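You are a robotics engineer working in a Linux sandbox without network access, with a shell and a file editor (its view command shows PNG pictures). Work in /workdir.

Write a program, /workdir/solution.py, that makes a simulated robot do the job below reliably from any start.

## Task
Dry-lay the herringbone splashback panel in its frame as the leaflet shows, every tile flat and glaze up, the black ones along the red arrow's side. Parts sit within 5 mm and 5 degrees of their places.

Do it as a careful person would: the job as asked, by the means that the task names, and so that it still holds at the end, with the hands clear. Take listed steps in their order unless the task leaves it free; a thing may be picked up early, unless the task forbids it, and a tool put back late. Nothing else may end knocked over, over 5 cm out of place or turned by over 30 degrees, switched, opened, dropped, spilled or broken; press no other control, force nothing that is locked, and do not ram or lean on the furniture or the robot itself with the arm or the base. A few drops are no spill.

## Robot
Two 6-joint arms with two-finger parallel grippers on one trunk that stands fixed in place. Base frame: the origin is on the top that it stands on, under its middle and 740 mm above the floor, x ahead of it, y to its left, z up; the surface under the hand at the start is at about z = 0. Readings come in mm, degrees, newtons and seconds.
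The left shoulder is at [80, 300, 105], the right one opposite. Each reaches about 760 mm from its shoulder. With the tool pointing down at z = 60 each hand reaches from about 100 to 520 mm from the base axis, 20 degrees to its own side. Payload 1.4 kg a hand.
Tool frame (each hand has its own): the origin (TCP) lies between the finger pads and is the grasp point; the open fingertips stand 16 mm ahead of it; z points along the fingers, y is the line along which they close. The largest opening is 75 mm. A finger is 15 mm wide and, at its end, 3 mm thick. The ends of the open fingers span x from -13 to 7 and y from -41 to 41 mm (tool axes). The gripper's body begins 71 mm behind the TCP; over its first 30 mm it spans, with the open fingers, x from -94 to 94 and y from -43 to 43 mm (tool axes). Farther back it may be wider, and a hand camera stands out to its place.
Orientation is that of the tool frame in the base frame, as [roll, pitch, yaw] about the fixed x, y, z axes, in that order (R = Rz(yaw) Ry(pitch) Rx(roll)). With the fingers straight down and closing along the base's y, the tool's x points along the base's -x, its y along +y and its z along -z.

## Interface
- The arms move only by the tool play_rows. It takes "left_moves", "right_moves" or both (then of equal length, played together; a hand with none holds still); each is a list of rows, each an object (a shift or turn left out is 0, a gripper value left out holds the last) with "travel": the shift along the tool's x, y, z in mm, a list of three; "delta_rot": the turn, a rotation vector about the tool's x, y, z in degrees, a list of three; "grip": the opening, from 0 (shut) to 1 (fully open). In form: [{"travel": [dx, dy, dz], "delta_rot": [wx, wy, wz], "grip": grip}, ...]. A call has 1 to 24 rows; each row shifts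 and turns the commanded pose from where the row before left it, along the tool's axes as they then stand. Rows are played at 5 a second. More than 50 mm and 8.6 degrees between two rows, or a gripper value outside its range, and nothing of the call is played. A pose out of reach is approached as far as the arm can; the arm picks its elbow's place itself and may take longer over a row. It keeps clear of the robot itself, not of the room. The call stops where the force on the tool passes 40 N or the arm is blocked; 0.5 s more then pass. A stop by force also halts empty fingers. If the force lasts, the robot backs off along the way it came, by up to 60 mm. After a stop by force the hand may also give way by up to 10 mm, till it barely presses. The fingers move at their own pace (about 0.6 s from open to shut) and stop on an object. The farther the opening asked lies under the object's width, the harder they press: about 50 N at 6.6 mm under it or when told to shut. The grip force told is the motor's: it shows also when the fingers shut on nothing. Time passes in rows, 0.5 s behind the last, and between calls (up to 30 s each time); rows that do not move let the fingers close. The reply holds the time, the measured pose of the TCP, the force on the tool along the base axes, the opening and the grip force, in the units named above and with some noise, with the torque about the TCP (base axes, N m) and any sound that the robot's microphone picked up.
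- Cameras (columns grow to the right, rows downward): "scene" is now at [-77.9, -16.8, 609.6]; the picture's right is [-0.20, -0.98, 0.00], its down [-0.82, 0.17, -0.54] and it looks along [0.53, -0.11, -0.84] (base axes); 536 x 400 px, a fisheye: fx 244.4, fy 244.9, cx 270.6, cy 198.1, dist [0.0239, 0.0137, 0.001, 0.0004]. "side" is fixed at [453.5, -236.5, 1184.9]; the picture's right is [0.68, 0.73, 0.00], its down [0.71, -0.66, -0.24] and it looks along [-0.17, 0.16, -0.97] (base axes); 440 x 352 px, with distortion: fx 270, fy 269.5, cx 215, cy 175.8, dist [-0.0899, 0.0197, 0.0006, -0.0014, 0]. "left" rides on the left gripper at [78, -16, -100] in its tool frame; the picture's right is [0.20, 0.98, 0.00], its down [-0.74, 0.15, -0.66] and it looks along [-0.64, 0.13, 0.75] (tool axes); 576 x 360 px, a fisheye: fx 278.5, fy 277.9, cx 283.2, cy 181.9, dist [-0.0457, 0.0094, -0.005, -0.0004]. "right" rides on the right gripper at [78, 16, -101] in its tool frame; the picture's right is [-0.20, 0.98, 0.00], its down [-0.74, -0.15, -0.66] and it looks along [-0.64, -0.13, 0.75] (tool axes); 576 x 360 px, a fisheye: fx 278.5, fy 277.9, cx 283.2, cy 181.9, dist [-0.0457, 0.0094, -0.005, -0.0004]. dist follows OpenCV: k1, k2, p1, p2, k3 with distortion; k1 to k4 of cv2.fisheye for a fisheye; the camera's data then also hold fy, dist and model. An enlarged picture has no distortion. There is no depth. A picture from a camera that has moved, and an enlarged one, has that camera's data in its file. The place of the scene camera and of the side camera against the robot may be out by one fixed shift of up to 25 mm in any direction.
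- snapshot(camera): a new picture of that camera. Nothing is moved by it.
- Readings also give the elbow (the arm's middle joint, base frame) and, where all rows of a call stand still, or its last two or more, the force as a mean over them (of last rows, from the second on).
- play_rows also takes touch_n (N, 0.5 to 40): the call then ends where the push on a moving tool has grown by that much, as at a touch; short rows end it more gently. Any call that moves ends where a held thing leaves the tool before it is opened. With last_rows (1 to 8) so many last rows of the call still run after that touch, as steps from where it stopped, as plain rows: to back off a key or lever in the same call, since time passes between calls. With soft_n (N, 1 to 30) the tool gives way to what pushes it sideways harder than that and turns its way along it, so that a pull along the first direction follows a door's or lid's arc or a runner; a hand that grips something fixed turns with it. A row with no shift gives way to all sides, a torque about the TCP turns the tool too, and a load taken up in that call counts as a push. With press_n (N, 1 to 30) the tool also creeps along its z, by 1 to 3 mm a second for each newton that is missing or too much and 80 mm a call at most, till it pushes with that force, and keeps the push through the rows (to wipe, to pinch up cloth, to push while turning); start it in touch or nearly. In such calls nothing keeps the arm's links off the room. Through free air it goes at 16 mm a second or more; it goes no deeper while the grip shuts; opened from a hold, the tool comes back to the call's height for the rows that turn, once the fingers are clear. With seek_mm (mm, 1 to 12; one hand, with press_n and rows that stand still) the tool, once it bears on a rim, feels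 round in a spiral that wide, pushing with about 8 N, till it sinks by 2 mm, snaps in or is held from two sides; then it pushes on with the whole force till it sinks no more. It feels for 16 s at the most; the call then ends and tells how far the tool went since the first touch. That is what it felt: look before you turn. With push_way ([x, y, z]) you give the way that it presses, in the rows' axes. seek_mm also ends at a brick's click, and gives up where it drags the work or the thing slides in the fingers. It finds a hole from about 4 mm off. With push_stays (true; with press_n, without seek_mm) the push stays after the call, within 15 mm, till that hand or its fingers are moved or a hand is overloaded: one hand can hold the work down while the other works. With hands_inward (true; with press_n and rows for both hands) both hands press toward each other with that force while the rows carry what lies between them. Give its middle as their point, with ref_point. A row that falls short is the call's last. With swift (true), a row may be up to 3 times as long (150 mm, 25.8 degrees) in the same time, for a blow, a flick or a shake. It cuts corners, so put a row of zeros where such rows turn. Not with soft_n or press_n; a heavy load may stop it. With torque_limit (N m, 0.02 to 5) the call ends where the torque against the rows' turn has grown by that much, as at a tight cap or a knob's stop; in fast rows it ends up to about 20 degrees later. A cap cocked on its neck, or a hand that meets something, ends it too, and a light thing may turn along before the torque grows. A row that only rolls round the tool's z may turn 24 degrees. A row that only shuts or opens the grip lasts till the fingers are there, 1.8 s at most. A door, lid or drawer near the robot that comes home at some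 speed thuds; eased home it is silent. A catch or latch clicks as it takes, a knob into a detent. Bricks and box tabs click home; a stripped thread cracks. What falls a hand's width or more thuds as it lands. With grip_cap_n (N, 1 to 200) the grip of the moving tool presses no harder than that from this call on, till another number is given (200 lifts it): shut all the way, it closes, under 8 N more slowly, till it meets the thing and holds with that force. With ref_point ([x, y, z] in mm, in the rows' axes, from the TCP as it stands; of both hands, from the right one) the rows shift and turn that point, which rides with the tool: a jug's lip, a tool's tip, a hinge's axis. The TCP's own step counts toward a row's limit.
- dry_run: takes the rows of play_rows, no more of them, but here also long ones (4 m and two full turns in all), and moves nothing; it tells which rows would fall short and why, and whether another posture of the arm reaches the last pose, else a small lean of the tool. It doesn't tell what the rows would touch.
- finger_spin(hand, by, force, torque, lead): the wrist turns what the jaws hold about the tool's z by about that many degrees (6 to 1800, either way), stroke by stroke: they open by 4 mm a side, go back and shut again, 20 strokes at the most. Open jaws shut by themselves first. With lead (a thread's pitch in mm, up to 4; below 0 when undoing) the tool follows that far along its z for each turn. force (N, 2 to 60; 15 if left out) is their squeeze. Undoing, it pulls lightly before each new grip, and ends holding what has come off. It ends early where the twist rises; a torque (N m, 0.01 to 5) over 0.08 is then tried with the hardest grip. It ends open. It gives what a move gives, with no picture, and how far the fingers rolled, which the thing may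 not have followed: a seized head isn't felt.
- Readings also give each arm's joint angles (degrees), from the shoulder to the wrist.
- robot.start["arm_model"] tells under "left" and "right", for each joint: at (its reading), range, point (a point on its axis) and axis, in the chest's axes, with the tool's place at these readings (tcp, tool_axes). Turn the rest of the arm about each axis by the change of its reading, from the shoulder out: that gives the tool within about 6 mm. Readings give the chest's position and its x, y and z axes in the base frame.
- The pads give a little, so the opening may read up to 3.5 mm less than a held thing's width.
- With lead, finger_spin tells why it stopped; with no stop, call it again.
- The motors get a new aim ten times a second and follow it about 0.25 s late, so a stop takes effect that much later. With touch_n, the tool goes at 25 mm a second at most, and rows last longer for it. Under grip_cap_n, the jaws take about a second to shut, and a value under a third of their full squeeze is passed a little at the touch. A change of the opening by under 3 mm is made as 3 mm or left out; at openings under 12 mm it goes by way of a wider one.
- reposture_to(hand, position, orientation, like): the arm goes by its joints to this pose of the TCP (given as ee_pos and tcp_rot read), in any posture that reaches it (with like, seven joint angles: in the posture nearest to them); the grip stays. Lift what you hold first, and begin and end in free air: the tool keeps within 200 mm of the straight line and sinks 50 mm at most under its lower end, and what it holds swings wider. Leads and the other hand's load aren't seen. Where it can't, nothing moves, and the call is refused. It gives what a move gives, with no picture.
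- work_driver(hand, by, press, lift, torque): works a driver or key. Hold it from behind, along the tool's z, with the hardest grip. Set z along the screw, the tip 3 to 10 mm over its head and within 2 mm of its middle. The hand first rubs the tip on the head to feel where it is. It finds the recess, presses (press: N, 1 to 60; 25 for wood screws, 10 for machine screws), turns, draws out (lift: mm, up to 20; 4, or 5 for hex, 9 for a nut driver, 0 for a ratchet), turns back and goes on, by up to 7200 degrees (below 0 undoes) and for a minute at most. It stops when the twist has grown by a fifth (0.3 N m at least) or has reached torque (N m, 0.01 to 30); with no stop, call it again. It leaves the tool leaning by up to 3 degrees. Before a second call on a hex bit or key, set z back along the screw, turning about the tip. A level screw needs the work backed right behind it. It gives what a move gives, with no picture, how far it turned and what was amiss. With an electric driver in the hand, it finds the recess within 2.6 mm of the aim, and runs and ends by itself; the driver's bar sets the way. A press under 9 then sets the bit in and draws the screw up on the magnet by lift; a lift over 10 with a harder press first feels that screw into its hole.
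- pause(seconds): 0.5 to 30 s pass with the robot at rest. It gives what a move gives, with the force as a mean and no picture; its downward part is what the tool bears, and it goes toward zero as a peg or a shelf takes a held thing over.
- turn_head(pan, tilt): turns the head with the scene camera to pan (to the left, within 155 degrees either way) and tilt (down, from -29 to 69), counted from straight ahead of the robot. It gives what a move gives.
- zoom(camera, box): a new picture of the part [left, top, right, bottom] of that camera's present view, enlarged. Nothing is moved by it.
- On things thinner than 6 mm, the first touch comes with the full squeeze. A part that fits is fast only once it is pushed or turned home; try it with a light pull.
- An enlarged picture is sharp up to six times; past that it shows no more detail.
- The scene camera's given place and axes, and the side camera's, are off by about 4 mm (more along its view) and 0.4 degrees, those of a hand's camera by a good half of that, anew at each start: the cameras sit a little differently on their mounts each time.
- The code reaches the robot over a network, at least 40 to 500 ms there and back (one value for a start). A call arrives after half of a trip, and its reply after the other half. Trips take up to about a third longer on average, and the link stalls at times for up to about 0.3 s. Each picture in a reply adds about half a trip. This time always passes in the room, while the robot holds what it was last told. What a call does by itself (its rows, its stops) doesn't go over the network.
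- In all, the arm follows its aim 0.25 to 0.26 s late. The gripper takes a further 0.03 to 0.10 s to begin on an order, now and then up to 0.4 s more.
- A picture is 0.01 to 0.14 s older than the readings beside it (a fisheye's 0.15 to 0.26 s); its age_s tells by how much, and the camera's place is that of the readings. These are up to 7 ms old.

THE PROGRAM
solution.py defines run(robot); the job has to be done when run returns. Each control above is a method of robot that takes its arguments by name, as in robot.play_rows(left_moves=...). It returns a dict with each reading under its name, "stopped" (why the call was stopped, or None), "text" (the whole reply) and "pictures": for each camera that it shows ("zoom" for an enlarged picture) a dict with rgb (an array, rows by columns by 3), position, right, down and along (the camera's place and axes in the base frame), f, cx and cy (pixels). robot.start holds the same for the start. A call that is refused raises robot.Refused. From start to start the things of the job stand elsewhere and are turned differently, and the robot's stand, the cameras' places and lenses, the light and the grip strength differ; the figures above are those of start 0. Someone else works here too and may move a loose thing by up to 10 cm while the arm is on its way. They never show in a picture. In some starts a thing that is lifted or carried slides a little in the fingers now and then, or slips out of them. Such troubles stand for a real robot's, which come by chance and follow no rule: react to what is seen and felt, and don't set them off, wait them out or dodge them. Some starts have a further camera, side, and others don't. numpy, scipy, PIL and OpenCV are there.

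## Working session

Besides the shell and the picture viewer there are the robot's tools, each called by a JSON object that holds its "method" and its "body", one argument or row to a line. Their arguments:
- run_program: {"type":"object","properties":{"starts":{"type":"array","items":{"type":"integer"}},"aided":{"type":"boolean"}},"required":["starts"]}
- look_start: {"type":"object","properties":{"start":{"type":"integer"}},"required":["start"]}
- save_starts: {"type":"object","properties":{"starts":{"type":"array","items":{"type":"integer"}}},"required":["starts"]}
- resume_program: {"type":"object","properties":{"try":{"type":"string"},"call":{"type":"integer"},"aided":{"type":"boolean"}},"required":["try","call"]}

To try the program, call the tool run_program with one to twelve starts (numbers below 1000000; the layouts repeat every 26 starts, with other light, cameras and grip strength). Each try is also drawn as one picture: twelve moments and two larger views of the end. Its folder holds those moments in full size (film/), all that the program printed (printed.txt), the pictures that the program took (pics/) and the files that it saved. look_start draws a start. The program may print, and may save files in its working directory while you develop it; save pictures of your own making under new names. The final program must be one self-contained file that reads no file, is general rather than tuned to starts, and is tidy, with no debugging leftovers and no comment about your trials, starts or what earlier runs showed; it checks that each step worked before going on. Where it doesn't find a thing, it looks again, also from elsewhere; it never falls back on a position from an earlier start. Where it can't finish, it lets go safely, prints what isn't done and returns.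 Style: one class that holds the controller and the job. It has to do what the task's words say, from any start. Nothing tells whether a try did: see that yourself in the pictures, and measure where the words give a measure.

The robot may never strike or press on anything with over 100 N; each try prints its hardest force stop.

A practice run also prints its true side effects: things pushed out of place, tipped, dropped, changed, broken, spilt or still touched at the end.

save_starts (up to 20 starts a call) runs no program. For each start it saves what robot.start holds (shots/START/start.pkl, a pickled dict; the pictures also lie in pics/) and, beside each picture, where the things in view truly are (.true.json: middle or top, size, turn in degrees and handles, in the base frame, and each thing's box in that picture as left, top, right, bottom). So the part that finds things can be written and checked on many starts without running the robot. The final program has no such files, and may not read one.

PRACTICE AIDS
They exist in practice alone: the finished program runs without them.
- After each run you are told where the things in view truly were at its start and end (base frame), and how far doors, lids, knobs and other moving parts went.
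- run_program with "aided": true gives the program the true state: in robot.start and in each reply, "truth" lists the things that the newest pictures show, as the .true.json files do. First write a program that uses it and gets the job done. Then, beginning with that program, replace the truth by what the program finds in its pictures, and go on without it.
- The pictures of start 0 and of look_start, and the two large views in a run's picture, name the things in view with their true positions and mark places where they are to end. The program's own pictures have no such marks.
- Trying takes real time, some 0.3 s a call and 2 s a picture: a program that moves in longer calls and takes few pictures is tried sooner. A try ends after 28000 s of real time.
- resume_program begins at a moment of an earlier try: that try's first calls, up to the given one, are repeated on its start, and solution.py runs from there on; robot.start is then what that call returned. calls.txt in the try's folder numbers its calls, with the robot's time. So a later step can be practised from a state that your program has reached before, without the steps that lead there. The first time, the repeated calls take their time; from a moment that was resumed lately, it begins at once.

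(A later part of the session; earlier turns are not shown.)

```bash
cd /workdir && cat src/e*.py
```

```text
    # ---------------------------------------------------------------- planning

    @staticmethod
    def fingertips_at(pose, lean, roll=0):
        """The tool pose that puts the lowest point of the fingertips at this pose's origin."""
        corner = TIP_HALF_LENGTH * np.clip(lean * math.cos(math.radians(roll)) / 10, -1, 1)
        return pose @ turn('y', 180 - lean) @ turn('z', roll) @ shift(-corner, 0, -TIP_AHEAD)

    def grip(self, kind, lean):
        """The tool's pose in the axes of the tile that it grips: a shallow grip, so that the fingers clear the neighbours."""
        return self.fingertips_at(shift(0, 0, TILE[kind][2] - GRIP_DEPTH[kind] - abs(lean) / 40), lean)

    def strain(self, arm, tool, lean, opening):
        """The cost of working at this pose, infinite where the arm cannot come down to it."""
        if not (self.within_reach(arm, tool, 1, opening) and self.within_reach(arm, self.raised(arm, tool, HOVER), 0, opening)):
            return math.inf
        _, _, elbow, _, tilt, roll = np.abs(np.degrees(self.posture(arm, tool).angles))
        return abs(lean) * (1 if lean > 0 else 1.5) + 0.9 * max(0, 58 - elbow) + 0.3 * max(0, roll - 95) + 0.1 * tilt

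    def reluctance(self, pose, key):
        """The cost of trying again at a place where a step has failed, the more so with the same arm and lean."""
        return sum(50 + 50 * (key == failed) for place, failed in self.setbacks if math.dist(place[:2, 3], pose[:2, 3]) < 15)

    def ways(self, kind, poses, keys=None):
        """For each arm and lean that can serve a tile at one of these (cost, pose): the least cost and its pose."""
        ways = {}
        for key in keys or itertools.product((0, 1), LEANS):
            arm, lean = self.arms[key[0]], key[1]
            for extra, pose in poses:
                if math.dist(pose[:2, 3], arm.base[:2]) < 660:
                    cost = extra + self.strain(arm, pose @ self.grip(kind, lean), lean, TILE[kind][1] + 12) + self.reluctance(pose, key)
                    if cost < ways.get(key, (math.inf,))[0]:
                        ways[key] = cost, pose
        return ways

    def finger_room(self, tile, pose):
        """The free width beside a tile at this pose, on its left and on its right, where the fingertips come down."""
        _, width, height = TILE[tile.kind]
        rooms = []
        for side in (1, -1):
            tip = transform(pose, [0, side * width / 2, height - GRIP_DEPTH[tile.kind] - 1.5])
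            near = [outline for outline, top in self.obstacles(tile)
                    if top > tip[2] and np.linalg.norm(outline[:, :2] - tip[:2], axis=1).min() < 200]
            rooms.append(next((room for room in (17, 14, 11, 9, 7.5) if all(
                gap(rectangle(pose @ shift(1, side * (width + room) / 2), 28, room), outline) > 0 for outline in near)), 0))
        return rooms

    def ways_to_take(self, tile, pose=None):
        poses = [(min(self.finger_room(tile, alike)), alike) for alike in self.alike_poses(tile.kind, tile.pose if pose is None else pose)]
        return self.ways(tile.kind, [(4 * max(0, 14 - room), alike) for room, alike in poses if room])

    def ways_to_lay(self, slot):
        poses = self.alike_poses(slot.kind, self.frame.pose @ slot.aim)
        ways = self.ways(slot.kind, [(2 * self.release_height(None, slot.kind, pose, self.grip(slot.kind, 0)), pose) for pose in poses])
        # At a strong lean the camera only grazes the panel.
        return {key: (cost + 10 * max(0, key[1] - 20) - self.reluctance(pose, None), pose) for key, (cost, pose) in ways.items()}

    def release_height(self, tile, kind, pose, tool_in_tile):
        """How far above this pose a tile has to be let go so that the opening fingers stay above what is beside it."""
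        height = 0.0
        for side in (1, -1):
            corners = [[x, side * (TILE[kind][1] + TIP_THICKNESS) / 2, TIP_AHEAD] for x in (-TIP_HALF_LENGTH, TIP_HALF_LENGTH)]
            tips = transform(pose @ tool_in_tile, corners)
            swept = rectangle(flat(*tips.mean(0)[:2], yaw_of(pose)) @ shift(0, 2.5 * side), 28, 8)
            height = max([height] + [top + 0.9 - tips[:, 2].min() for outline, top in self.obstacles(tile) if gap(swept, outline) < 0])
        return height

    def free_spots(self, tile):
        """Poses at which this tile could lie on the bare bench with room for the fingers."""
        free = self.without_things(self.bench.bare & self.bench.top, tile)
        room = 2 * cv2.distanceTransform(cv2.medianBlur(free, 7), cv2.DIST_L2, 5)
        length, width, _ = TILE[tile.kind]
        spine = np.linspace(-1, 1, 5)[:, None] * [(length - width) / 2, 0, 0]
        middles = MAP_LOW + 24 * np.argwhere(room[::12, ::12] > width / 2 + 17)
        poses = (flat(x, y, yaw) for x, y in middles for yaw in range(0, 90 if tile.kind == 'blue' else 180, 30))
        return [pose for pose in poses if room[self.cells(transform(pose, spine))].min() > width / 2 + 17]

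    def plan_relay(self, tile, takes, lays, target):
        """The best spot to put a tile down so that it can be taken again in a way that reaches its place."""
        givers = sorted(takes, key=lambda key: takes[key][0])
        givers = [key for key in givers if sum(other[0] == key[0] for other in givers[:givers.index(key)]) < 2]
        bases = [self.arms[index].base[:2] for index in {key[0] for key in lays}]

        def detour(pose):
            reach = [min(math.dist(pose[:2, 3], base) for base in group) for group in (bases, [self.arms[key[0]].base[:2] for key in givers])]
            return 0.03 * (math.dist(pose[:2, 3], tile.pose[:2, 3]) + math.dist(pose[:2, 3], target[:2, 3])) \
                + sum(0.25 * max(0, radius - 400) + 0.25 * max(0, 220 - radius) for radius in reach)

        plans = []
        for spot in sorted(self.free_spots(tile), key=detour)[:400]:
            poses = [(0, pose) for pose in self.alike_poses(tile.kind, spot)]
            puts = self.ways(tile.kind, poses, givers)
            if puts and self.misplacement(tile, spot) > 25:
                onward = min([cost + lays[key][0] for key, (cost, _) in self.ways(tile.kind, poses, list(lays)).items()] or [300])
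                plans += [(takes[key][0] + cost + onward + detour(spot), key, pose) for key, (cost, pose) in puts.items()]
            if sum(plan[0] < 300 for plan in plans) > 12:
                break
        return min(plans, key=lambda plan: plan[0], default=None)

    def plan_touch(self, tile, point, way, normal=None):
        """How to draw the shut fingers along a way from a point of a tile (all in its axes): cost, arm, tool pose; or None.

        Only upright fingers take a tile along by pressing on it. Behind the side with a given normal they may also lean,
        and with the hand turned on its side they reach farthest.
        """
        manners = [(0, 0, aside) for aside in (0, 45, -45, 90, -90)]
        if normal is not None:
            manners += [(lean, roll, aside) for lean in (12, 24, 34, 42, 48, 54) for roll in (0, 90, -90) for aside in (0, 20, -20)]
        outlines = [outline for outline, top in self.obstacles(tile) if top > tile.pose[2, 3] + 2]
        size, plans = np.array(TILE[tile.kind]), []
        for arm, (lean, roll, aside) in itertools.product(self.arms, manners):
            x, y, _ = point - transform(inverse(tile.pose), arm.base)
            tip = flat(*point[:2], math.degrees(math.atan2(y, x)) + aside, size[2] - 5.5 if lean > 45 else point[2])
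            tool = self.fingertips_at(tip, lean, roll)
            if normal is not None:
                low = transform(tool, SHUT_FINGERS)
                low = low[low[:, 2] < size[2] + 1]
                facing = low[(np.abs(np.cross(normal, low)[:, 2]) < np.abs(np.cross(normal, UP)) @ size / 2 + 5)]
                back = shift(*way / (way @ normal) * (4 + ((point - facing) @ normal).max(initial=0)))
                tool, low = back @ tool, cv2.convexHull(np.float32(transform(tile.pose @ back, low)[:, :2]))[:, 0]
            cost = self.strain(arm, tile.pose @ tool, lean, 0)
            if (cost < min([plan[0] for plan in plans] + [math.inf]) and self.within_reach(arm, tile.pose @ shift(*way) @ tool, 0, 0)
                    and (normal is None or all(gap(low, outline) > 2.5 for outline in outlines))):
                plans.append((cost, arm, tool))
        return plans[-1] if plans else None

    @staticmethod
    def pushed(tile, point, way):
        """Where a tile ends up if this point of it is moved along this way (both in its axes)."""
        pose, gyration = np.eye(4), math.hypot(*TILE[tile.kind][:2]) / 2.3
        for _ in range(8):
            lever = np.cross(UP, pose[:3, :3] @ point)
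            angle = lever @ way / 8 / (gyration ** 2 + lever @ lever)
            pose = moved(pose, np.r_[way / 8 - angle * lever, angle * UP])
        return tile.pose @ pose

    def shortfall(self, pose):
        """How far a tile lies beyond the circle within which a hand can grip it however it is turned."""
        return min(math.dist(pose[:2, 3], arm.base[:2]) for arm in self.arms) - 485

    def slides(self, tile, point, direction):
        """Where a tile gets to if it is pushed on and on at this point: length of the way, pose, number of tiles met."""
        outlines = [(outline, min(6.0, gap(self.footprint(tile), outline)) - 1) for outline, top in self.obstacles(tile)
                    if top > tile.pose[2, 3] + 2]
        to_leaflet = min(16, self.bench.to_leaflet[self.cells(self.footprint(tile))].min() - 3)
        for length in (20, 40, 60, 80, 100):
            goal = self.pushed(tile, point, length * direction)
            outline = self.footprint(tile, goal)
            met = [other for other, least in outlines if gap(outline, other) < least]
            if (self.bench.to_leaflet[self.cells(outline)].min() < to_leaflet or any(np.ptp(other, axis=0).max() > 120 for other in met)
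                    or not self.bench.top[self.cells(self.footprint(tile, goal, 15))].all()):
                return
            yield length, goal, len(met)

    def plan_drag(self, tile):
        """How to shift a tile that no hand can grip where it lies: to where one can, or else nearer."""
        length, width, height = TILE[tile.kind]
        touches = [(height * UP, angle, None) for angle in range(0, 360, 30)]
        for angle, part, slant in itertools.product((0, 90, 180, 270), (0, 0.55, -0.55), (0, 15, -15, 30, -30)):
            point = turn('z', angle)[:3, :3] @ [-1, part, 1] * [length / 2, width / 2, 2.5]
            touches.append((point, angle + slant, -turn('z', angle)[:3, 0]))
        plans, now = [], self.shortfall(tile.pose)
        for point, angle, normal in touches:
            direction, touch, bumps, before = turn('z', angle)[:3, 0], None, 0, 150 + max(now, 0)
            for distance, goal, met in self.slides(tile, point, direction):
                left = self.shortfall(goal)
                if left > max(now, -20) or (touch := touch or self.plan_touch(tile, point, 50 * direction, normal)) is None:
                    break
                takes = [cost for cost, _ in self.ways_to_take(tile, goal).values()]
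                cost, bumps = min(takes + [150 + max(left, 0)]), bumps + met
                # A tile tends to stop short, so the pose one step back counts too.
                if takes or now > 0 and left < now - 12:
                    key = touch[1].index, angle, normal is None
                    effort = 0.4 * touch[0] + 0.4 * abs(wrapped(angle, 90)) + 0.1 * distance + 15 * bumps + 15 * (normal is None) + self.reluctance(tile.pose, key)
                    plans.append(Record(cost=150 + (cost + before) / 2 + effort, action='drag', tile=tile, key=key, tool=touch[2],
                                        way=distance * direction, goal=goal, pressing=normal is None))
                before = cost
        return min(plans, key=lambda plan: plan.cost, default=None)

    def plan(self, slot):
        """The next thing to do for a place in the frame: lay a tile there, or first bring one within reach."""
        lays = self.ways_to_lay(slot)
        if not lays:
            raise RuntimeError('the place is out of reach')
        target = self.frame.pose @ slot.aim
        tiles = self.loose_tiles(slot.kind)
        tiles = [tile for tile in tiles if tile.pose[2, 3] > 3] or tiles
        takes = [self.ways_to_take(tile) for tile in tiles]
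        plans = [Record(cost=ways[key][0] + lays[key][0] + 0.02 * math.dist(tile.pose[:2, 3], target[:2, 3]),
                        action='lay', tile=tile, key=key, start=ways[key][1], goal=lays[key][1])
                 for tile, ways in zip(tiles, takes) for key in ways if key in lays]
        easiest = [min([cost for cost, _ in ways.values()] + [999]) for ways in takes]
        for least, tile, ways in sorted(zip(easiest, tiles, takes), key=lambda entry: entry[0]):
            if any(plan.cost < (100 if plan.action == 'lay' else 300) for plan in plans):
                break
            if ways and (relay := self.plan_relay(tile, ways, lays, target)) is not None:
                cost, key, goal = relay
                plans.append(Record(cost=cost + 60, action='relay', tile=tile, key=key, start=ways[key][1], goal=goal))
            if least > 110 and (drag := self.plan_drag(tile)) is not None:
                plans.append(drag)
        return min(plans, key=lambda plan: plan.cost, default=None)
```

```bash
cd /workdir && cat src/f*.py
```

```text
    # ---------------------------------------------------------------- handling a tile

    def approach(self, arm, tile, tool_in_tile, opening):
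        """Brings the hand above a tile and makes sure that the tile is where the map has it; shut fingers may hide it."""
        mapped, count = tile.pose, len(self.tiles)
        self.take_turn(arm)
        self.travel(arm, self.raised(arm, tile.pose @ tool_in_tile, HOVER), opening)
        result = self.look(arm, tile, explore=150 if tile.slot is None else 0)
        there = result.focus > 0.5 or result.focus_support > 0.7 if opening else result.focus_support > 0.35 or result.focus_hidden
        if not among(tile, self.tiles) or not there and self.misplacement(tile, mapped) < 5:
            self.forget(tile)
            if len(self.tiles) < count:
                arm.lost = tile
        if not among(tile, self.tiles) or self.misplacement(tile, mapped) > 20:
            raise RuntimeError(f'the {tile.kind} tile is not where it was')
        if self.misplacement(tile, mapped) > 5:
            self.move_to(arm, self.raised(arm, tile.pose @ tool_in_tile, 22))
            self.look(arm, tile)

    def pick(self, arm, tile, pose, lean):
        """Grips a tile, seen as lying at this one of its alike poses, and lifts it."""
        width = TILE[tile.kind][1]
        tile.pose, grip = pose, self.grip(tile.kind, lean)
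        self.approach(arm, tile, grip, width + 12)
        rooms = self.finger_room(tile, tile.pose)
        if not min(rooms) or not self.within_reach(arm, tile.pose @ grip, -2, width + 12):
            raise RuntimeError(f'the {tile.kind} tile cannot be gripped as planned')
        left, right = ((room - 5) / 2 for room in rooms)
        grip = shift(0, (left - right) / 2) @ grip
        above = shift(0, 0, GRIP_DEPTH[tile.kind] + 7)
        self.move_to(arm, shift(0, 0, 3) @ above @ tile.pose @ grip, 12, width + left + right)
        if min(rooms) < 12:
            self.look(arm, tile)
        self.settle(arm, above @ tile.pose @ grip, np.clip(min(left, right) - 1, 0.8, 2.5), 3)
        self.settle(arm, shift(0, 0, 0.6) @ tile.pose @ grip, 2.5, 1.6, lead=5)
        for _ in range(3):
            self.look(arm, tile)
            before = arm.reading
            arrived = self.settle(arm, tile.pose @ grip, 2.5, 1.1, lead=6)
            if size_of(change_between(before, arm.reading)) < 3.5:
                break
        if not arrived and change_between(self.true_pose(arm), tile.pose @ grip)[2] < -1.8:
            if tile.spread is PERCHED:
                self.lose(arm, tile)
            raise RuntimeError(f'the fingers did not get down beside the {tile.kind} tile')
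        self.set_opening(arm, 0)
        if abs(arm.width - width + 0.5) > 4:
            self.set_opening(arm, width + left + right)
            self.lose(arm, tile)
            raise RuntimeError(f'the fingers did not close on the {tile.kind} tile')
        cv2.fillConvexPoly(self.bench.bare.view(np.uint8), np.int32(self.cells(self.footprint(tile, margin=10))[::-1]).T, 1)
        arm.held, arm.hold, tile.spread = tile, inverse(self.true_pose(arm)) @ tile.pose, HELD
        arm.hold[1, 3] = 0
        arm.grasp = arm.hold
        self.move_by(arm, [0, 0, 16, 0, 0, 0], 6)
        if self.look(arm, tile).focus < 0.35:
            print(f'The {tile.kind} tile in the fingers is hard to see.')
        self.rise(arm)

    def release(self, arm, by):
        """Opens the fingers by so much, and lifts the hand clear."""
        self.relax(arm)
        self.set_opening(arm, TILE[self.let_go(arm).kind][1] + by)
        self.move_by(arm, [0, 0, 26, 0, 0, 0], 6.5)

    def put_down(self, arm, spot):
        """Sets the held tile on the bare bench."""
        tile = arm.held
        self.travel(arm, self.raised(arm, spot @ inverse(arm.hold), HOVER))
        self.look(arm, tile, explore=150)
        if any(gap(self.footprint(tile, spot), outline) < 6 for outline, _ in self.obstacles(tile)):
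            raise RuntimeError('the spot for the tile is taken')
        self.move_to(arm, shift(0, 0, 8) @ spot @ inverse(arm.hold), 10)
        self.settle(arm, shift(0, 0, -1) @ spot @ inverse(arm.hold), 4, 1.5, lead=6, tries=3)
        self.release(arm, 14)
        tile.pose, tile.spread = flat(*tile.pose[:2, 3], yaw_of(tile.pose)), LOOSE
        if self.look(arm, tile).focus < 0.4:
            self.lose(arm, tile)
        self.rise(arm)

    def drag(self, arm, tile, tool_in_tile, way, pressing):
        """Sets the shut fingers on a tile or behind it, and draws them along a way (in the tile's axes) as far as they go."""
        self.approach(arm, tile, tool_in_tile, 0)
        start, length = tile.pose @ tool_in_tile, np.linalg.norm(way)
        direction = tile.pose[:3, :3] @ way / length * [1, 1, 0]
        # The farther out, the softer the arm, and the farther its command has to lead.
        lead = 4 + math.dist(start[:2, 3], arm.base[:2]) ** 2 / 11000
        above = shift(0, 0, 4 if pressing else TILE[tile.kind][2] + 3)
        self.move_to(arm, shift(0, 0, 5) @ above @ start, 12)
        self.settle(arm, above @ start, 2, 2, lead)
        if pressing:
            self.move_by(arm, [0, 0, change_between(self.true_pose(arm), start)[2] - lead, 0, 0, 0], 4)
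        else:
            self.settle(arm, start, 3, 2, lead / 2, 3)
        first, first_command, sent = self.true_pose(arm), arm.command, 0.0
        while sent < length + 2 * lead + 8:
            gone = change_between(first, self.true_pose(arm))[:3]
            if gone @ direction > length + 9 * (not pressing):
                break
            astray = (gone - direction * (gone @ direction)) * [1, 1, not pressing] * ramp(length, 8, 14)
            step = max(2.0 + length / 20, min(15.0, length + 4 - sent))
            sent += step
            if not self.move_by(arm, np.r_[direction * step - np.clip(0.5 * astray, -4, 4), 0, 0, 0], 4):
                break
        gone = change_between(first, self.true_pose(arm))[:3]
        self.move_by(arm, np.r_[-0.85 * (change_between(first_command, arm.command)[:3] - gone)[:2], 0, 0, 0, 0], 6)
        self.move_by(arm, [0, 0, 32 + change_between(arm.command, arm.reading)[2], 0, 0, 0], 9)
        tile.pose = self.pushed(tile, transform(tool_in_tile, TIP_AHEAD * UP), way * np.clip(gone @ direction / length, 0, 2))

    # ---------------------------------------------------------------- laying a tile in the frame

    def plan_entry(self, tile, aim):
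        """How a tile gets to its aim: it comes down a little aside, clear of its neighbours, and then slides up to them.

        Gives the aim, centred if it lies between two tiles; the shift aside; the least room there; whether that is over a batten.
        """
        def room(outlines, axis):
            own = self.footprint(tile, aim)
            low, high = -99.0, 99.0
            for outline in outlines:
                if min(own[:, 1 - axis].max() - outline[:, 1 - axis].min(), outline[:, 1 - axis].max() - own[:, 1 - axis].min()) > 7:
                    if outline[:, axis].mean() > own[:, axis].mean():
                        high = min(high, outline[:, axis].min() - own[:, axis].max())
                    else:
                        low = max(low, outline[:, axis].max() - own[:, axis].min())
            return low, high

        to_frame = inverse(self.frame.pose)
        tiles = [transform(to_frame, self.footprint(other)) for other in self.tiles if other.slot is not None and other is not tile]
        battens = [transform(to_frame, outline) for outline in self.battens()]
        aside, least, over_batten = np.zeros(2), 4.5, np.zeros(2, bool)
        for axis in (0, 1):
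            low, high = room(tiles + battens, axis)
            if high - low < 9:
                low, high = room(tiles, axis)
                over_batten[axis] = high - low >= 9
            if high - low < 9:
                aim = shift(*np.eye(2)[axis] * (low + high) / 2) @ aim
                least = min(least, (high - low) / 2)
            else:
                aside[axis] = np.clip(0, low + 4.5, high - 4.5)
        return Record(aim=aim, aside=aside, least=least, over_batten=over_batten)

    def guide(self, arm, goal, sideways, up, lead=8.0):
        """Brings the held tile to a pose in the frame's axes by eye; gives the change that it still misses by, in those axes."""
        for _ in range(3):
            self.settle(arm, self.frame.pose @ goal @ inverse(arm.hold), sideways, up, lead)
            before = self.true_pose(arm) @ arm.hold
            if not self.look(arm, arm.held).trusted:
                raise RuntimeError('the frame is not where it was')
            if size_of(change_between(before, arm.held.pose)) < 1.5 * sideways:
                break
        self.settle(arm, self.frame.pose @ goal @ inverse(arm.hold), sideways, up, lead, tries=4)
        return change_between(inverse(self.frame.pose) @ self.true_pose(arm) @ arm.hold, goal)

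    def lay(self, arm, slot, pose):
        """Lays the held tile in its place, which is this one of the place's alike poses."""
        tile, aim = arm.held, inverse(self.frame.pose) @ pose

        def tool_for(goal, height):
            return self.frame.pose @ shift(0, 0, height) @ goal @ inverse(arm.hold)

        self.travel(arm, self.raised(arm, tool_for(shift(*self.plan_entry(tile, aim).aside) @ aim, 0), HOVER - BOARD))
        for attempt in range(4):
            if not self.look(arm, tile).trusted:
                raise RuntimeError('the frame is not where it was')
            if not self.within_reach(arm, tool_for(aim, 6), -2, arm.width):
                raise RuntimeError('the tile has turned in the fingers')
            entry = self.plan_entry(tile, aim)
            start, inward = shift(*entry.aside) @ entry.aim, -np.sign(entry.aside) * (np.abs(entry.aside) > 1)
            goal = shift(*inward * np.where(entry.over_batten, 1.3, 0.3)) @ entry.aim
            release = self.release_height(tile, tile.kind, self.frame.pose @ entry.aim, inverse(arm.hold))
            slide = max(release + 1.2, BATTEN_TOP - BOARD + 2.2 if entry.over_batten.any() else 3)
            self.move_to(arm, tool_for(start, TILE['black'][2] + 5), 10)
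            if entry.least < 4:
                self.guide(arm, shift(0, 0, 16) @ start, 1.0, 2)
                self.settle(arm, tool_for(start, 13.5), 0.8, 1.3)
            elif attempt:
                self.guide(arm, shift(0, 0, 19) @ start, 1.5, 2)
            else:
                self.settle(arm, tool_for(start, 19), 2, 2.5)
            self.settle(arm, tool_for(start, slide), 2.2, 1.3, lead=6, tries=4)
            self.guide(arm, shift(0, 0, slide) @ goal, 1.3, 1.6, lead=11 if entry.over_batten.any() else 7)
            self.settle(arm, tool_for(goal, release - 0.5), 1.8, 1.2, lead=6, tries=4)
            miss = change_between(inverse(self.frame.pose) @ self.true_pose(arm) @ arm.hold, shift(0, 0, release) @ entry.aim)
            if (np.where(inward, miss[:2] * inward, np.abs(miss[:2])) < 2 + attempt).all() and miss[2] > -2.2 - attempt / 2:
                break
            self.relax(arm)
            self.move_by(arm, [0, 0, 24, 0, 0, 0], 6)
        else:
            arm.lost = self.stray(slot.kind, pose)
            raise RuntimeError(f'the {tile.kind} tile does not go into its place')
        self.release(arm, 9)
        tile.pose = flat(*tile.pose[:2, 3], yaw_of(tile.pose), BOARD)
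        tile.slot, slot.tile, slot.nudges = slot, tile, 0
        self.inspect(arm, tile)

    def inspect(self, arm, tile):
        """Looks at a tile that was let go, from two places if need be, and notes how it lies."""
        tile.spread = ASKEW if tile.kind != 'black' else LOOSE if tile.slot is None else LAID
        result = self.look(arm, tile)
        if result.focus < 0.6 or self.sticks_up(tile) > (0.8 if tile.kind == 'blue' else 2):
            if result.focus < 0.4 and tile.slot is not None:
                tile.pose = self.frame.pose @ tile.slot.aim
            elif result.focus > 0.4 and tile.spread is ASKEW:
                tile.spread = 2 * result.focus_doubt
            self.rise(arm)
            here = self.true_pose(arm)
            stations = [tool for tool in self.viewpoints(arm, tile.pose[:3, 3], HOVER + 24) if math.dist(tool[:2, 3], here[:2, 3]) > 40]
            self.travel(arm, (stations + [here])[0])
            if max(result.focus, self.look(arm, tile).focus) < 0.4:
                self.lose(arm, tile)
        # A tile that does not lie flat rests on another tile or, less high, on a batten.
        highest = max(transform(inverse(self.frame.pose), self.footprint(tile)), key=lambda corner: corner[2])
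        if self.sticks_up(tile) < (3.2 if (np.abs(highest[:2]) > OPENING - 4).any() else 6):
            eye, top = (self.true_pose(arm) @ arm.lens)[:3, 3], transform(tile.pose, 12 * UP)
            middle = eye + (top - eye) * (self.floor_under(tile) + 12 - eye[2]) / (top[2] - eye[2])
            tile.pose, tile.spread = flat(*middle[:2], yaw_of(tile.pose), middle[2] - 12), LOOSE if tile.slot is None else LAID
        else:
            tile.spread = PERCHED
        self.rise(arm)

    def floor_under(self, tile):
        return BOARD * (np.abs(transform(inverse(self.frame.pose), tile.pose[:3, 3])[:2]) < OPENING).all()

    def sticks_up(self, tile):
        """How far the highest corner of a tile is off the bench or the frame's board."""
        return self.footprint(tile)[:, 2].max() - self.floor_under(tile)

    def nudge(self, tile, goal):
        """Draws a laid tile to this pose with the shut fingers."""
        way = (inverse(tile.pose) @ goal)[:3, 3] * [1, 1, 0]
        plan = self.plan_touch(tile, TILE[tile.kind][2] * UP, way)
        if plan is None:
            raise RuntimeError(f'the {tile.kind} tile cannot be reached')
        self.drag(plan[1], tile, plan[2], way, True)
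        tile.pose = flat(*tile.pose[:2, 3], yaw_of(tile.pose), BOARD)
        self.inspect(plan[1], tile)

    def correct(self, slot):
        """Draws a tile that lies off its place there, and one that rests on an edge toward its low side."""
        tile = slot.tile
        goal = self.frame.pose @ slot.place
        slot.nudges += 1
        if (self.misplacement(tile, goal) > 16 or slot.nudges > (2 if tile.spread is PERCHED else 4)) and self.ways_to_take(tile):
            slot.tile, tile.slot, tile.spread = None, None, PERCHED if tile.spread is PERCHED else LOOSE
            return
        if tilt_of(tile.pose) > 1:
            downhill = tile.pose[:2, 2] / np.linalg.norm(tile.pose[:2, 2])
            goal = shift(*downhill * max(1.0, 3 - change_between(tile.pose, goal)[:2] @ downhill)) @ goal
        self.nudge(tile, make_pose(tile.pose[:3, :3], [*goal[:2, 3], tile.pose[2, 3]]))

    # ---------------------------------------------------------------- the job

    def make_room(self, slot):
        """Draws a neighbour aside if a place between two laid tiles has become too narrow; tells whether it did."""
        wanted = Record(kind=slot.kind, pose=self.frame.pose @ slot.aim)
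        if self.plan_entry(wanted, slot.aim).least > 0.7 or slot.widened >= 2:
            return False
        slot.widened += 1
        near = [tile for tile in self.tiles if tile.slot is not None and gap(self.footprint(tile), self.footprint(wanted)) < 3
                and abs((inverse(wanted.pose) @ tile.pose)[0, 3]) < 40]
        tile = min(near, key=lambda tile: gap(self.footprint(tile), self.footprint(wanted)) - (tile.slot.place[1, 3] < slot.place[1, 3]))
        away = self.frame.pose[:2, 1] * np.sign(tile.slot.place[1, 3] - slot.place[1, 3])
        self.nudge(tile, shift(*2.5 * away) @ tile.pose)
        return True

    def find_lost(self, arm):
        """Looks for a tile round the place where it was lost."""
        tile, arm.lost = arm.lost, None
        known = self.loose_tiles(tile.kind)
        for station in self.viewpoints(arm, tile.pose[:3, 3], 110)[:5]:
            result = self.look_from(arm, station)
            if any(math.dist(found.pose[:2, 3], tile.pose[:2, 3]) < 150 and not among(found, known) for found in self.loose_tiles(tile.kind)):
                return
            if not result.doubtful and (pose := self.fallen_in(result.view, tile)) is not None:
                tile.pose = pose
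                self.tiles.append(tile)
                self.inspect(arm, tile)
                return

    def recover(self):
        """Lifts both hands, sets down what they still hold, and looks for what they have lost."""
        for arm in self.arms:
            self.rise(arm)
            if arm.held is not None:
                tile = arm.held
                spots = [pose for spot in self.free_spots(tile) for pose in self.alike_poses(tile.kind, spot)
                         if math.dist(spot[:2, 3], arm.base[:2]) < 620]
                spots.sort(key=lambda spot: size_of(change_between(tile.pose, spot)))
                self.put_down(arm, next((spot for spot in spots if self.strain(arm, spot @ inverse(arm.hold), 0, FULL_OPENING) < 20),
                                        self.resting(tile, self.true_pose(arm) @ arm.hold)))
            if arm.lost is not None:
                self.find_lost(arm)

    def is_done(self, slot):
        """Whether the place's tile lies flat and well within the tolerance."""
        if slot.tile is None or slot.tile.spread is not LAID:
            return False
        pose = inverse(self.frame.pose) @ slot.tile.pose
        return math.dist(pose[:2, 3], (slot.place + slot.aim)[:2, 3] / 2) < 3.5 and abs(wrapped(yaw_of(pose), 90)) < 3.5

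    def work_on(self, slot):
        """Does the next thing that this place needs."""
        self.recover()
        if slot.tile is None and not self.loose_tiles(slot.kind):
            self.survey()
            self.search(slot.kind)
        for tile in self.loose_tiles(slot.kind):
            if slot.tile is None and slot.nudges < 3 and self.misplacement(tile, self.frame.pose @ slot.place) < 8:
                tile.slot, slot.tile, tile.spread = slot, tile, LAID if tile.spread is LOOSE else tile.spread
                return
        if slot.tile is not None:
            self.correct(slot)
        elif not self.make_room(slot):
            self.fetch(slot)

    def fetch(self, slot):
        """Lays a tile in this place, or brings one a step nearer to that."""
        plan = self.plan(slot)
        if plan is None:
            for tile in self.loose_tiles(slot.kind):
                self.forget(tile)
            raise RuntimeError(f'no {slot.kind} tile is within reach')
        # A step counts as a setback until it has worked; a drag that has worked leaves its setback behind.
        arm = self.arms[plan.key[0]]
        self.setbacks.append((plan.tile.pose, plan.key))
        if plan.action == 'drag':
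            self.drag(arm, plan.tile, plan.tool, plan.way, plan.pressing)
            self.lose(arm, plan.tile)
            return
        self.pick(arm, plan.tile, plan.start, plan.key[1])
        self.setbacks[-1] = plan.goal, plan.key
        if plan.action == 'relay':
            self.put_down(arm, plan.goal)
        else:
            self.lay(arm, slot, plan.goal)
        self.setbacks.pop()

    @staticmethod
    def attempt(label, step):
        try:
            step()
        except Exception as trouble:
            print(f'{label}: {trouble}')
            return False
        return True

    def lay_panel(self):
        """Works through the places in the leaflet's order; tells whether each got its tile."""
        for slot in self.slots:
            while not self.is_done(slot) and slot.steps < STEPS_PER_PLACE:
                slot.steps += 1
                self.attempt(slot.name, lambda: self.work_on(slot))
            if slot.tile is None:
                return False
        return True

    def check_panel(self):
        """Looks the whole panel over with the hands, and more closely at each tile whose outline is not clearly where it should be."""
        unchecked = [slot.tile for slot in self.slots]
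        while unchecked:
            tile = unchecked.pop()
            arm, station = self.stations(tile.pose[:3, 3], 90)[0]
            clear = self.look_from(arm, station).clear
            unchecked = [other for other in unchecked if not among(other, clear)]
            if not among(tile, clear):
                self.inspect(arm, tile)

    def stand_back(self):
        self.recover()
        for arm in self.arms:
            self.park(arm)

    def set_down_here(self, arm):
        """Lowers what the hand holds onto whatever lies under it, and lets go."""
        self.settle(arm, self.resting(arm.held, self.true_pose(arm) @ arm.hold) @ inverse(arm.hold), 5, 2, lead=6)
        self.release(arm, 14)

    def run(self):
        self.take_readings(self.robot.turn_head(pan=0, tilt=69))
        self.scene_pose = self.camera_pose(self.robot.snapshot(camera='scene')['pictures']['scene'])
        self.finish()

    def finish(self):
        for _ in range(3):
            if not self.lay_panel() or self.attempt('last look', self.check_panel) and all(map(self.is_done, self.slots)):
                break
        for _ in range(3):
            if self.attempt('standing back', self.stand_back):
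                break
            for arm in self.arms:
                if arm.held is not None:
                    self.attempt('letting go', lambda: self.set_down_here(arm))
        undone = [slot.name for slot in self.slots if not self.is_done(slot)]
        print('Not done: ' + ', '.join(undone) if undone else 'The panel is laid.')


def run(robot):
    Tiler(robot).run()
```

```bash
cd /workdir && cat dev.py && cat ed.py && cat lg.sh && ls
```

```text
# ======================================================================= development wrapper
import pickle, traceback, time, os, collections
np.set_printoptions(precision=1, suppress=True, linewidth=200)
LOG = open('log.txt', 'w')
FITS = open('fits.pkl', 'wb')
MOVES = open('moves.txt', 'w')
RESUME = None


class Proxy:
    def __init__(self, robot):
        self.r, self.n, self.time, self.truth, self.last = robot, 0, 0, [], None
        self.start, self.Refused = robot.start, robot.Refused

    def __getattr__(self, name):
        def call(**kw):
            self.n += 1
            reply = getattr(self.r, name)(**kw)
            self.time = reply.get('time', self.time)
            if reply.get('truth'):
                self.truth = reply['truth']
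            if name == 'play_rows':
                self.last = reply
                a = 'left' if 'left_moves' in kw else 'right'
                rows = kw[a + '_moves']
                print(self.n, a[0], len(rows), np.sum([r['travel'] for r in rows], 0), np.sum([r['delta_rot'] for r in rows], 0), 'pos', reply[a + '_ee_pos'], reply[a + '_tcp_rot'],
                      'q', reply[a + '_joint angles'], 'F', reply[a + '_force'], 'w', reply[a + '_width'], file=MOVES, flush=True)
                odd = [k for k in reply if 'reach' in k or 'sound' in k or 'heard' in k]
                if reply['stopped'] or odd:
                    log('   !!', self.n, reply['stopped'], [(k[:24], str(reply[k])[:90]) for k in odd])
            return reply
        return call


def log(*a):
    print(*a, file=LOG, flush=True)


def overlay(view, res, k=1):
    im = np.ascontiguousarray(np.clip(view.rgb[:, :, ::-1], 0, 255).astype('u1'))
    e = res.edges
    for u, f, a, m, n, sc in zip(e.pixels, e.found, e.agrees, e.miss, e.normal, e.scale):
        p = u + m * sc * n
        cv2.circle(im, tuple(int(x) for x in np.clip(p, -999, 9999) * 16), 17, (0, 255, 0) if a else (0, 0, 255) if f else (255, 0, 255), -1, cv2.LINE_AA, 4)
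    return im


def P(pose):
    r = np.degrees(Rotation.from_matrix(pose[:3, :3] @ turn('z', -yaw_of(pose))[:3, :3]).as_rotvec())
    return f'({pose[0,3]:.1f},{pose[1,3]:.1f},{pose[2,3]:.1f}|{yaw_of(pose):.1f}' + (f' t{tilt_of(pose):.1f})' if 0.3 < tilt_of(pose) < 90 else ')')


def C(c):
    return f'[{c[0]:.1f} {c[1]:.1f} {c[2]:.1f}|{np.degrees(c[3]):.1f} {np.degrees(c[4]):.1f} {np.degrees(c[5]):.1f}]'


class Dev(Tiler):
    depth = 0

    troubles = []

    def attempt(self, label, step):
        try:
            step()
        except Exception as trouble:
            self.troubles.append(str(trouble)[:46])
            log('TROUBLE', self.robot.n, label, trouble)
            if not isinstance(trouble, RuntimeError):
                log('CRASH', traceback.format_exc())
            return False
        return True

    def true_of(self, tile):
        best = None
        for t in self.robot.truth:
            if tile.kind in t['name']:
                d = math.dist(t['centre'][:2], tile.pose[:2, 3])
                if d < 45 and (best is None or d < best[0]):
                    best = d, t
        if best is None:
            return ''
        t = best[1]
        c = transform(tile.pose, [0, 0, TILE[tile.kind][2] / 2])
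        return f" est-true {c - np.array(t['centre'])} {wrapped(yaw_of(tile.pose) - t['yaw'], 90):.1f}"

    def look(self, arm, focus=None, *a, **k):
        before = None if focus is None else (self.true_pose(arm) @ arm.hold if focus is arm.held else focus.pose)
        before_doubt = arm.doubt
        r = super().look(arm, focus, *a, **k)
        n = self.robot.n
        cv2.imwrite(f'L{n:04d}.jpg', overlay(r.view, r), [1, 85])
        s = f'{"  " * self.depth}look {n} {arm.name[0]} tr={int(r.trusted)}{"W" if r.doubt is not before_doubt else ""} d{C(r.change)} sd{np.sqrt(np.diag(r.covariance))[:3]} n={r.edges.agrees.sum()}/{len(r.edges.agrees)}'
        if focus is not None:
            s += f' foc={r.focus:.2f} {P(focus.pose)} moved{C(change_between(before, focus.pose))}' + self.true_of(focus)
            if focus.slot is not None:
                s += ' off' + C(change_between(self.frame.pose @ focus.slot.place, min(self.alike_poses(focus.kind, focus.pose), key=lambda p: abs(wrapped(yaw_of(p) - yaw_of(self.frame.pose @ focus.slot.place))))))
        log(s)
        return r

    def fit(self, view, pivot, covariance, things, *a, **k):
        light = Record(**{key: v for key, v in vars(view).items() if key not in ('rgb', 'covered')}, covered=np.packbits(view.covered))
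        r = super().fit(view, pivot, covariance, things, *a, **k)
        if hasattr(view, 'tool') and len(things) > 1:
            pickle.dump((self.robot.n, light, covariance, [Record(kind=t.kind, pose=t.pose, spread=t.spread, held=any(t is arm.held for arm in self.arms)) for t in things], a, r.camera, r.poses, self.robot.truth), FITS)
            FITS.flush()
        return r

    def lock(self, arm, view, things):
        self.things = things
        return super().lock(arm, view, things)

    def settle(self, arm, goal, *a, **k):
        n = self.robot.n
        ok = super().settle(arm, goal, *a, **k)
        log(f'{"  " * self.depth}settle {n}+{self.robot.n - n} ok={int(ok)} miss{C(change_between(self.true_pose(arm), goal))} lead{change_between(arm.reading, arm.command)[:3]}')
        return ok

    def route(self, arm, start, goal, opening, *a):
        poses = super().route(arm, start, goal, opening, *a)
        ROUTES.append((self.robot.n, arm.index, arm.error, start, goal, opening, poses))
        return poses

    def set_opening(self, arm, opening):
        super().set_opening(arm, opening)
        log(f'{"  " * self.depth}opening {opening:.1f} -> {arm.width}', P(self.true_pose(arm) @ arm.hold) if arm.held is not None else '')

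    def work_on(self, slot):
        robot, self.robot = self.robot, None
        pickle.dump((dict(vars(self), park_swings=None), robot.start), open(f'S{robot.n:04d}.pkl', 'wb')) if SAVE else None
        self.robot = robot
        log(f'=== {self.robot.n} t={self.robot.time:.0f} {slot.name}')
        return super().work_on(slot)

    def check_panel(self):
        robot, self.robot = self.robot, None
        pickle.dump((dict(vars(self), park_swings=None), robot.start), open(f'S{robot.n:04d}.pkl', 'wb'))
        self.robot = robot
        log(f'=== {self.robot.n} t={self.robot.time:.0f} CHECK')
        super().check_panel()
        log('offs', *[f'{np.linalg.norm((inverse(self.frame.pose @ s.place) @ s.tile.pose)[:2, 3]):.1f}' for s in self.slots if s.tile])

    def look_from(self, arm, tool):
        r = super().look_from(arm, tool)
        log('  ' * self.depth + 'sup', *[f'{t.kind[:3]}{min(a, 1.5 * b):.2f}' for t, a, b in zip(self.things, r.support, r.pinned)])
        return r


def traced(name, describe=None):
    def method(self, *a, **k):
        def d(x):
            if isinstance(x, np.ndarray):
                return P(x) if x.shape == (4, 4) else str(x)
            return getattr(x, 'name', None) or (x.kind + P(x.pose) if hasattr(x, 'kind') else str(x)[:9])
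        log('  ' * self.depth + f'{name} {self.robot.n}', *map(d, a))
        self.depth += 1
        try:
            r = getattr(Tiler, name)(self, *a, **k)
        finally:
            self.depth -= 1
        if describe:
            log('  ' * self.depth + '->', describe(self, r))
        return r
    setattr(Dev, name, method)


for name in ('pick', 'put_down', 'drag', 'lay', 'calibrate', 'correct', 'nudge'):
    if hasattr(Tiler, name):
        traced(name)
traced('inspect', lambda s, r: sum(map(s.is_done, s.slots)))
traced('find_lost', lambda s, r: ' '.join(t.kind[:3] + P(t.pose) for t in s.tiles[-2:]))
traced('fallen_in', lambda s, r: None if r is None else P(r))
for name in ('survey', 'search'):
    traced(name, lambda s, r: f'frame {P(s.frame.pose)} {len(s.tiles)} ' + ' '.join(t.kind[:3] + P(t.pose) for t in s.tiles if t.slot is None))
SAVE = True
ROUTES = []


def job(t):
    t.finish()


def run(robot):
    proxy = Proxy(robot)
    t0 = time.time()
    try:
        if RESUME:
            state, proxy.start = pickle.load(open('/workdir/runs/' + RESUME, 'rb'))
            proxy.n = int(RESUME[-8:-4])
            t = Dev.__new__(Dev)
            vars(t).update(state)
            t.robot = proxy
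            for arm in t.arms:
                vars(arm).setdefault('lost', None)
                vars(arm).setdefault('backdrop', 0.0)
                if arm.lost is not None: arm.lost.spread = LOOSE
            vars(t).setdefault('fallen', [])
            t.park_swings = itertools.cycle((105, 35, 68))
            for slot in t.slots:
                slot.steps = 0
            for tile in t.tiles:
                tile.spread = next((s for s in (LOOSE, LAID, HELD, ASKEW, PERCHED) if s.shape == tile.spread.shape and np.allclose(s, tile.spread)), tile.spread)
            job(t)
        else:
            t = Dev(proxy)
            t.run()
    except Exception:
        traceback.print_exc()
        log(traceback.format_exc())
    print('calls', proxy.n, 'time', proxy.time, 'real', round(time.time() - t0), 'done', sum(map(t.is_done, t.slots)), dict(collections.Counter(t.troubles).most_common(4)))
    pickle.dump(ROUTES, open('routes.pkl', 'wb'))
    log('END', [(x['name'], x['centre'], x['yaw']) for x in proxy.truth])
    log('frame', t.frame and P(t.frame.pose))
def sub(f,a,b,n=1):
    f=f if '.' in f else [x for x in __import__('glob').glob('/workdir/src/'+f+'*.py')][0]
    s=open(f).read();assert s.count(a)>=1,(f,a);assert n==0 or s.count(a)==1,('many',f,a);open(f,'w').write(s.replace(a,b))
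def cut(f,a,b,new):
    """replace from the start of a up to the start of b"""
    f=f if '.' in f else [x for x in __import__('glob').glob('/workdir/src/'+f+'*.py')][0]
    s=open(f).read();i=s.index(a);j=s.index(b,i+1) if b else len(s);open(f,'w').write(s[:i]+new+s[j:])
#!/bin/sh
# lg.sh run from_call to_call [width]
awk -v a=$2 -v b=$3 '{for(i=1;i<=3;i++) if($i ~ /^[0-9]+(\+[0-9]+)?$/ && $1!="->" && $1!="opening"){n=$i+0;break}} n>=a&&n<=b' runs/$1/log.txt | cut -c1-${4:-210}
ba.py
body.pkl
build.sh
core.py
core_new.py
core_old.py
dbg.py
dev.py
dev_survey.py
dryR.pkl
e1.py
e2.py
e3.py
e4.py
e5.py
e6.py
e7.py
e8.py
ed.py
fits.pkl
kin.py
lg.sh
log.txt
m1.py
m2.py
meas.py
montage.py
moves.txt
off.py
pics
reach.py
refit.py
replay.py
runs
shots
simplan.py
solution.py
src
src_ctx3
src_ctx8
start0
t1.py
t10.py
t11.py
t12.py
t13.py
t14.py
t15.py
t16.py
t17.py
t18.py
t19.py
t2.pkl
t2.py
t20.py
t21.py
t22.py
t23.py
t24.py
t25.py
t26.py
t27.py
t28.py
t29.py
t3.py
t30.py
t31.py
t32.py
t33.py
t34.py
t35.py
t36.py
t37.py
t38.pkl
t38.py
t39.py
t4.py
t40.py
t41.py
t42.pkl
t42.py
t43.py
t44.py
t45.py
t46.py
t5.py
t6.py
t7.py
t8.py
t9.py
tile.py
util.py
v1.py
vis.py
x1.py
x2.py
x3.py
x4.py
x5.py
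```

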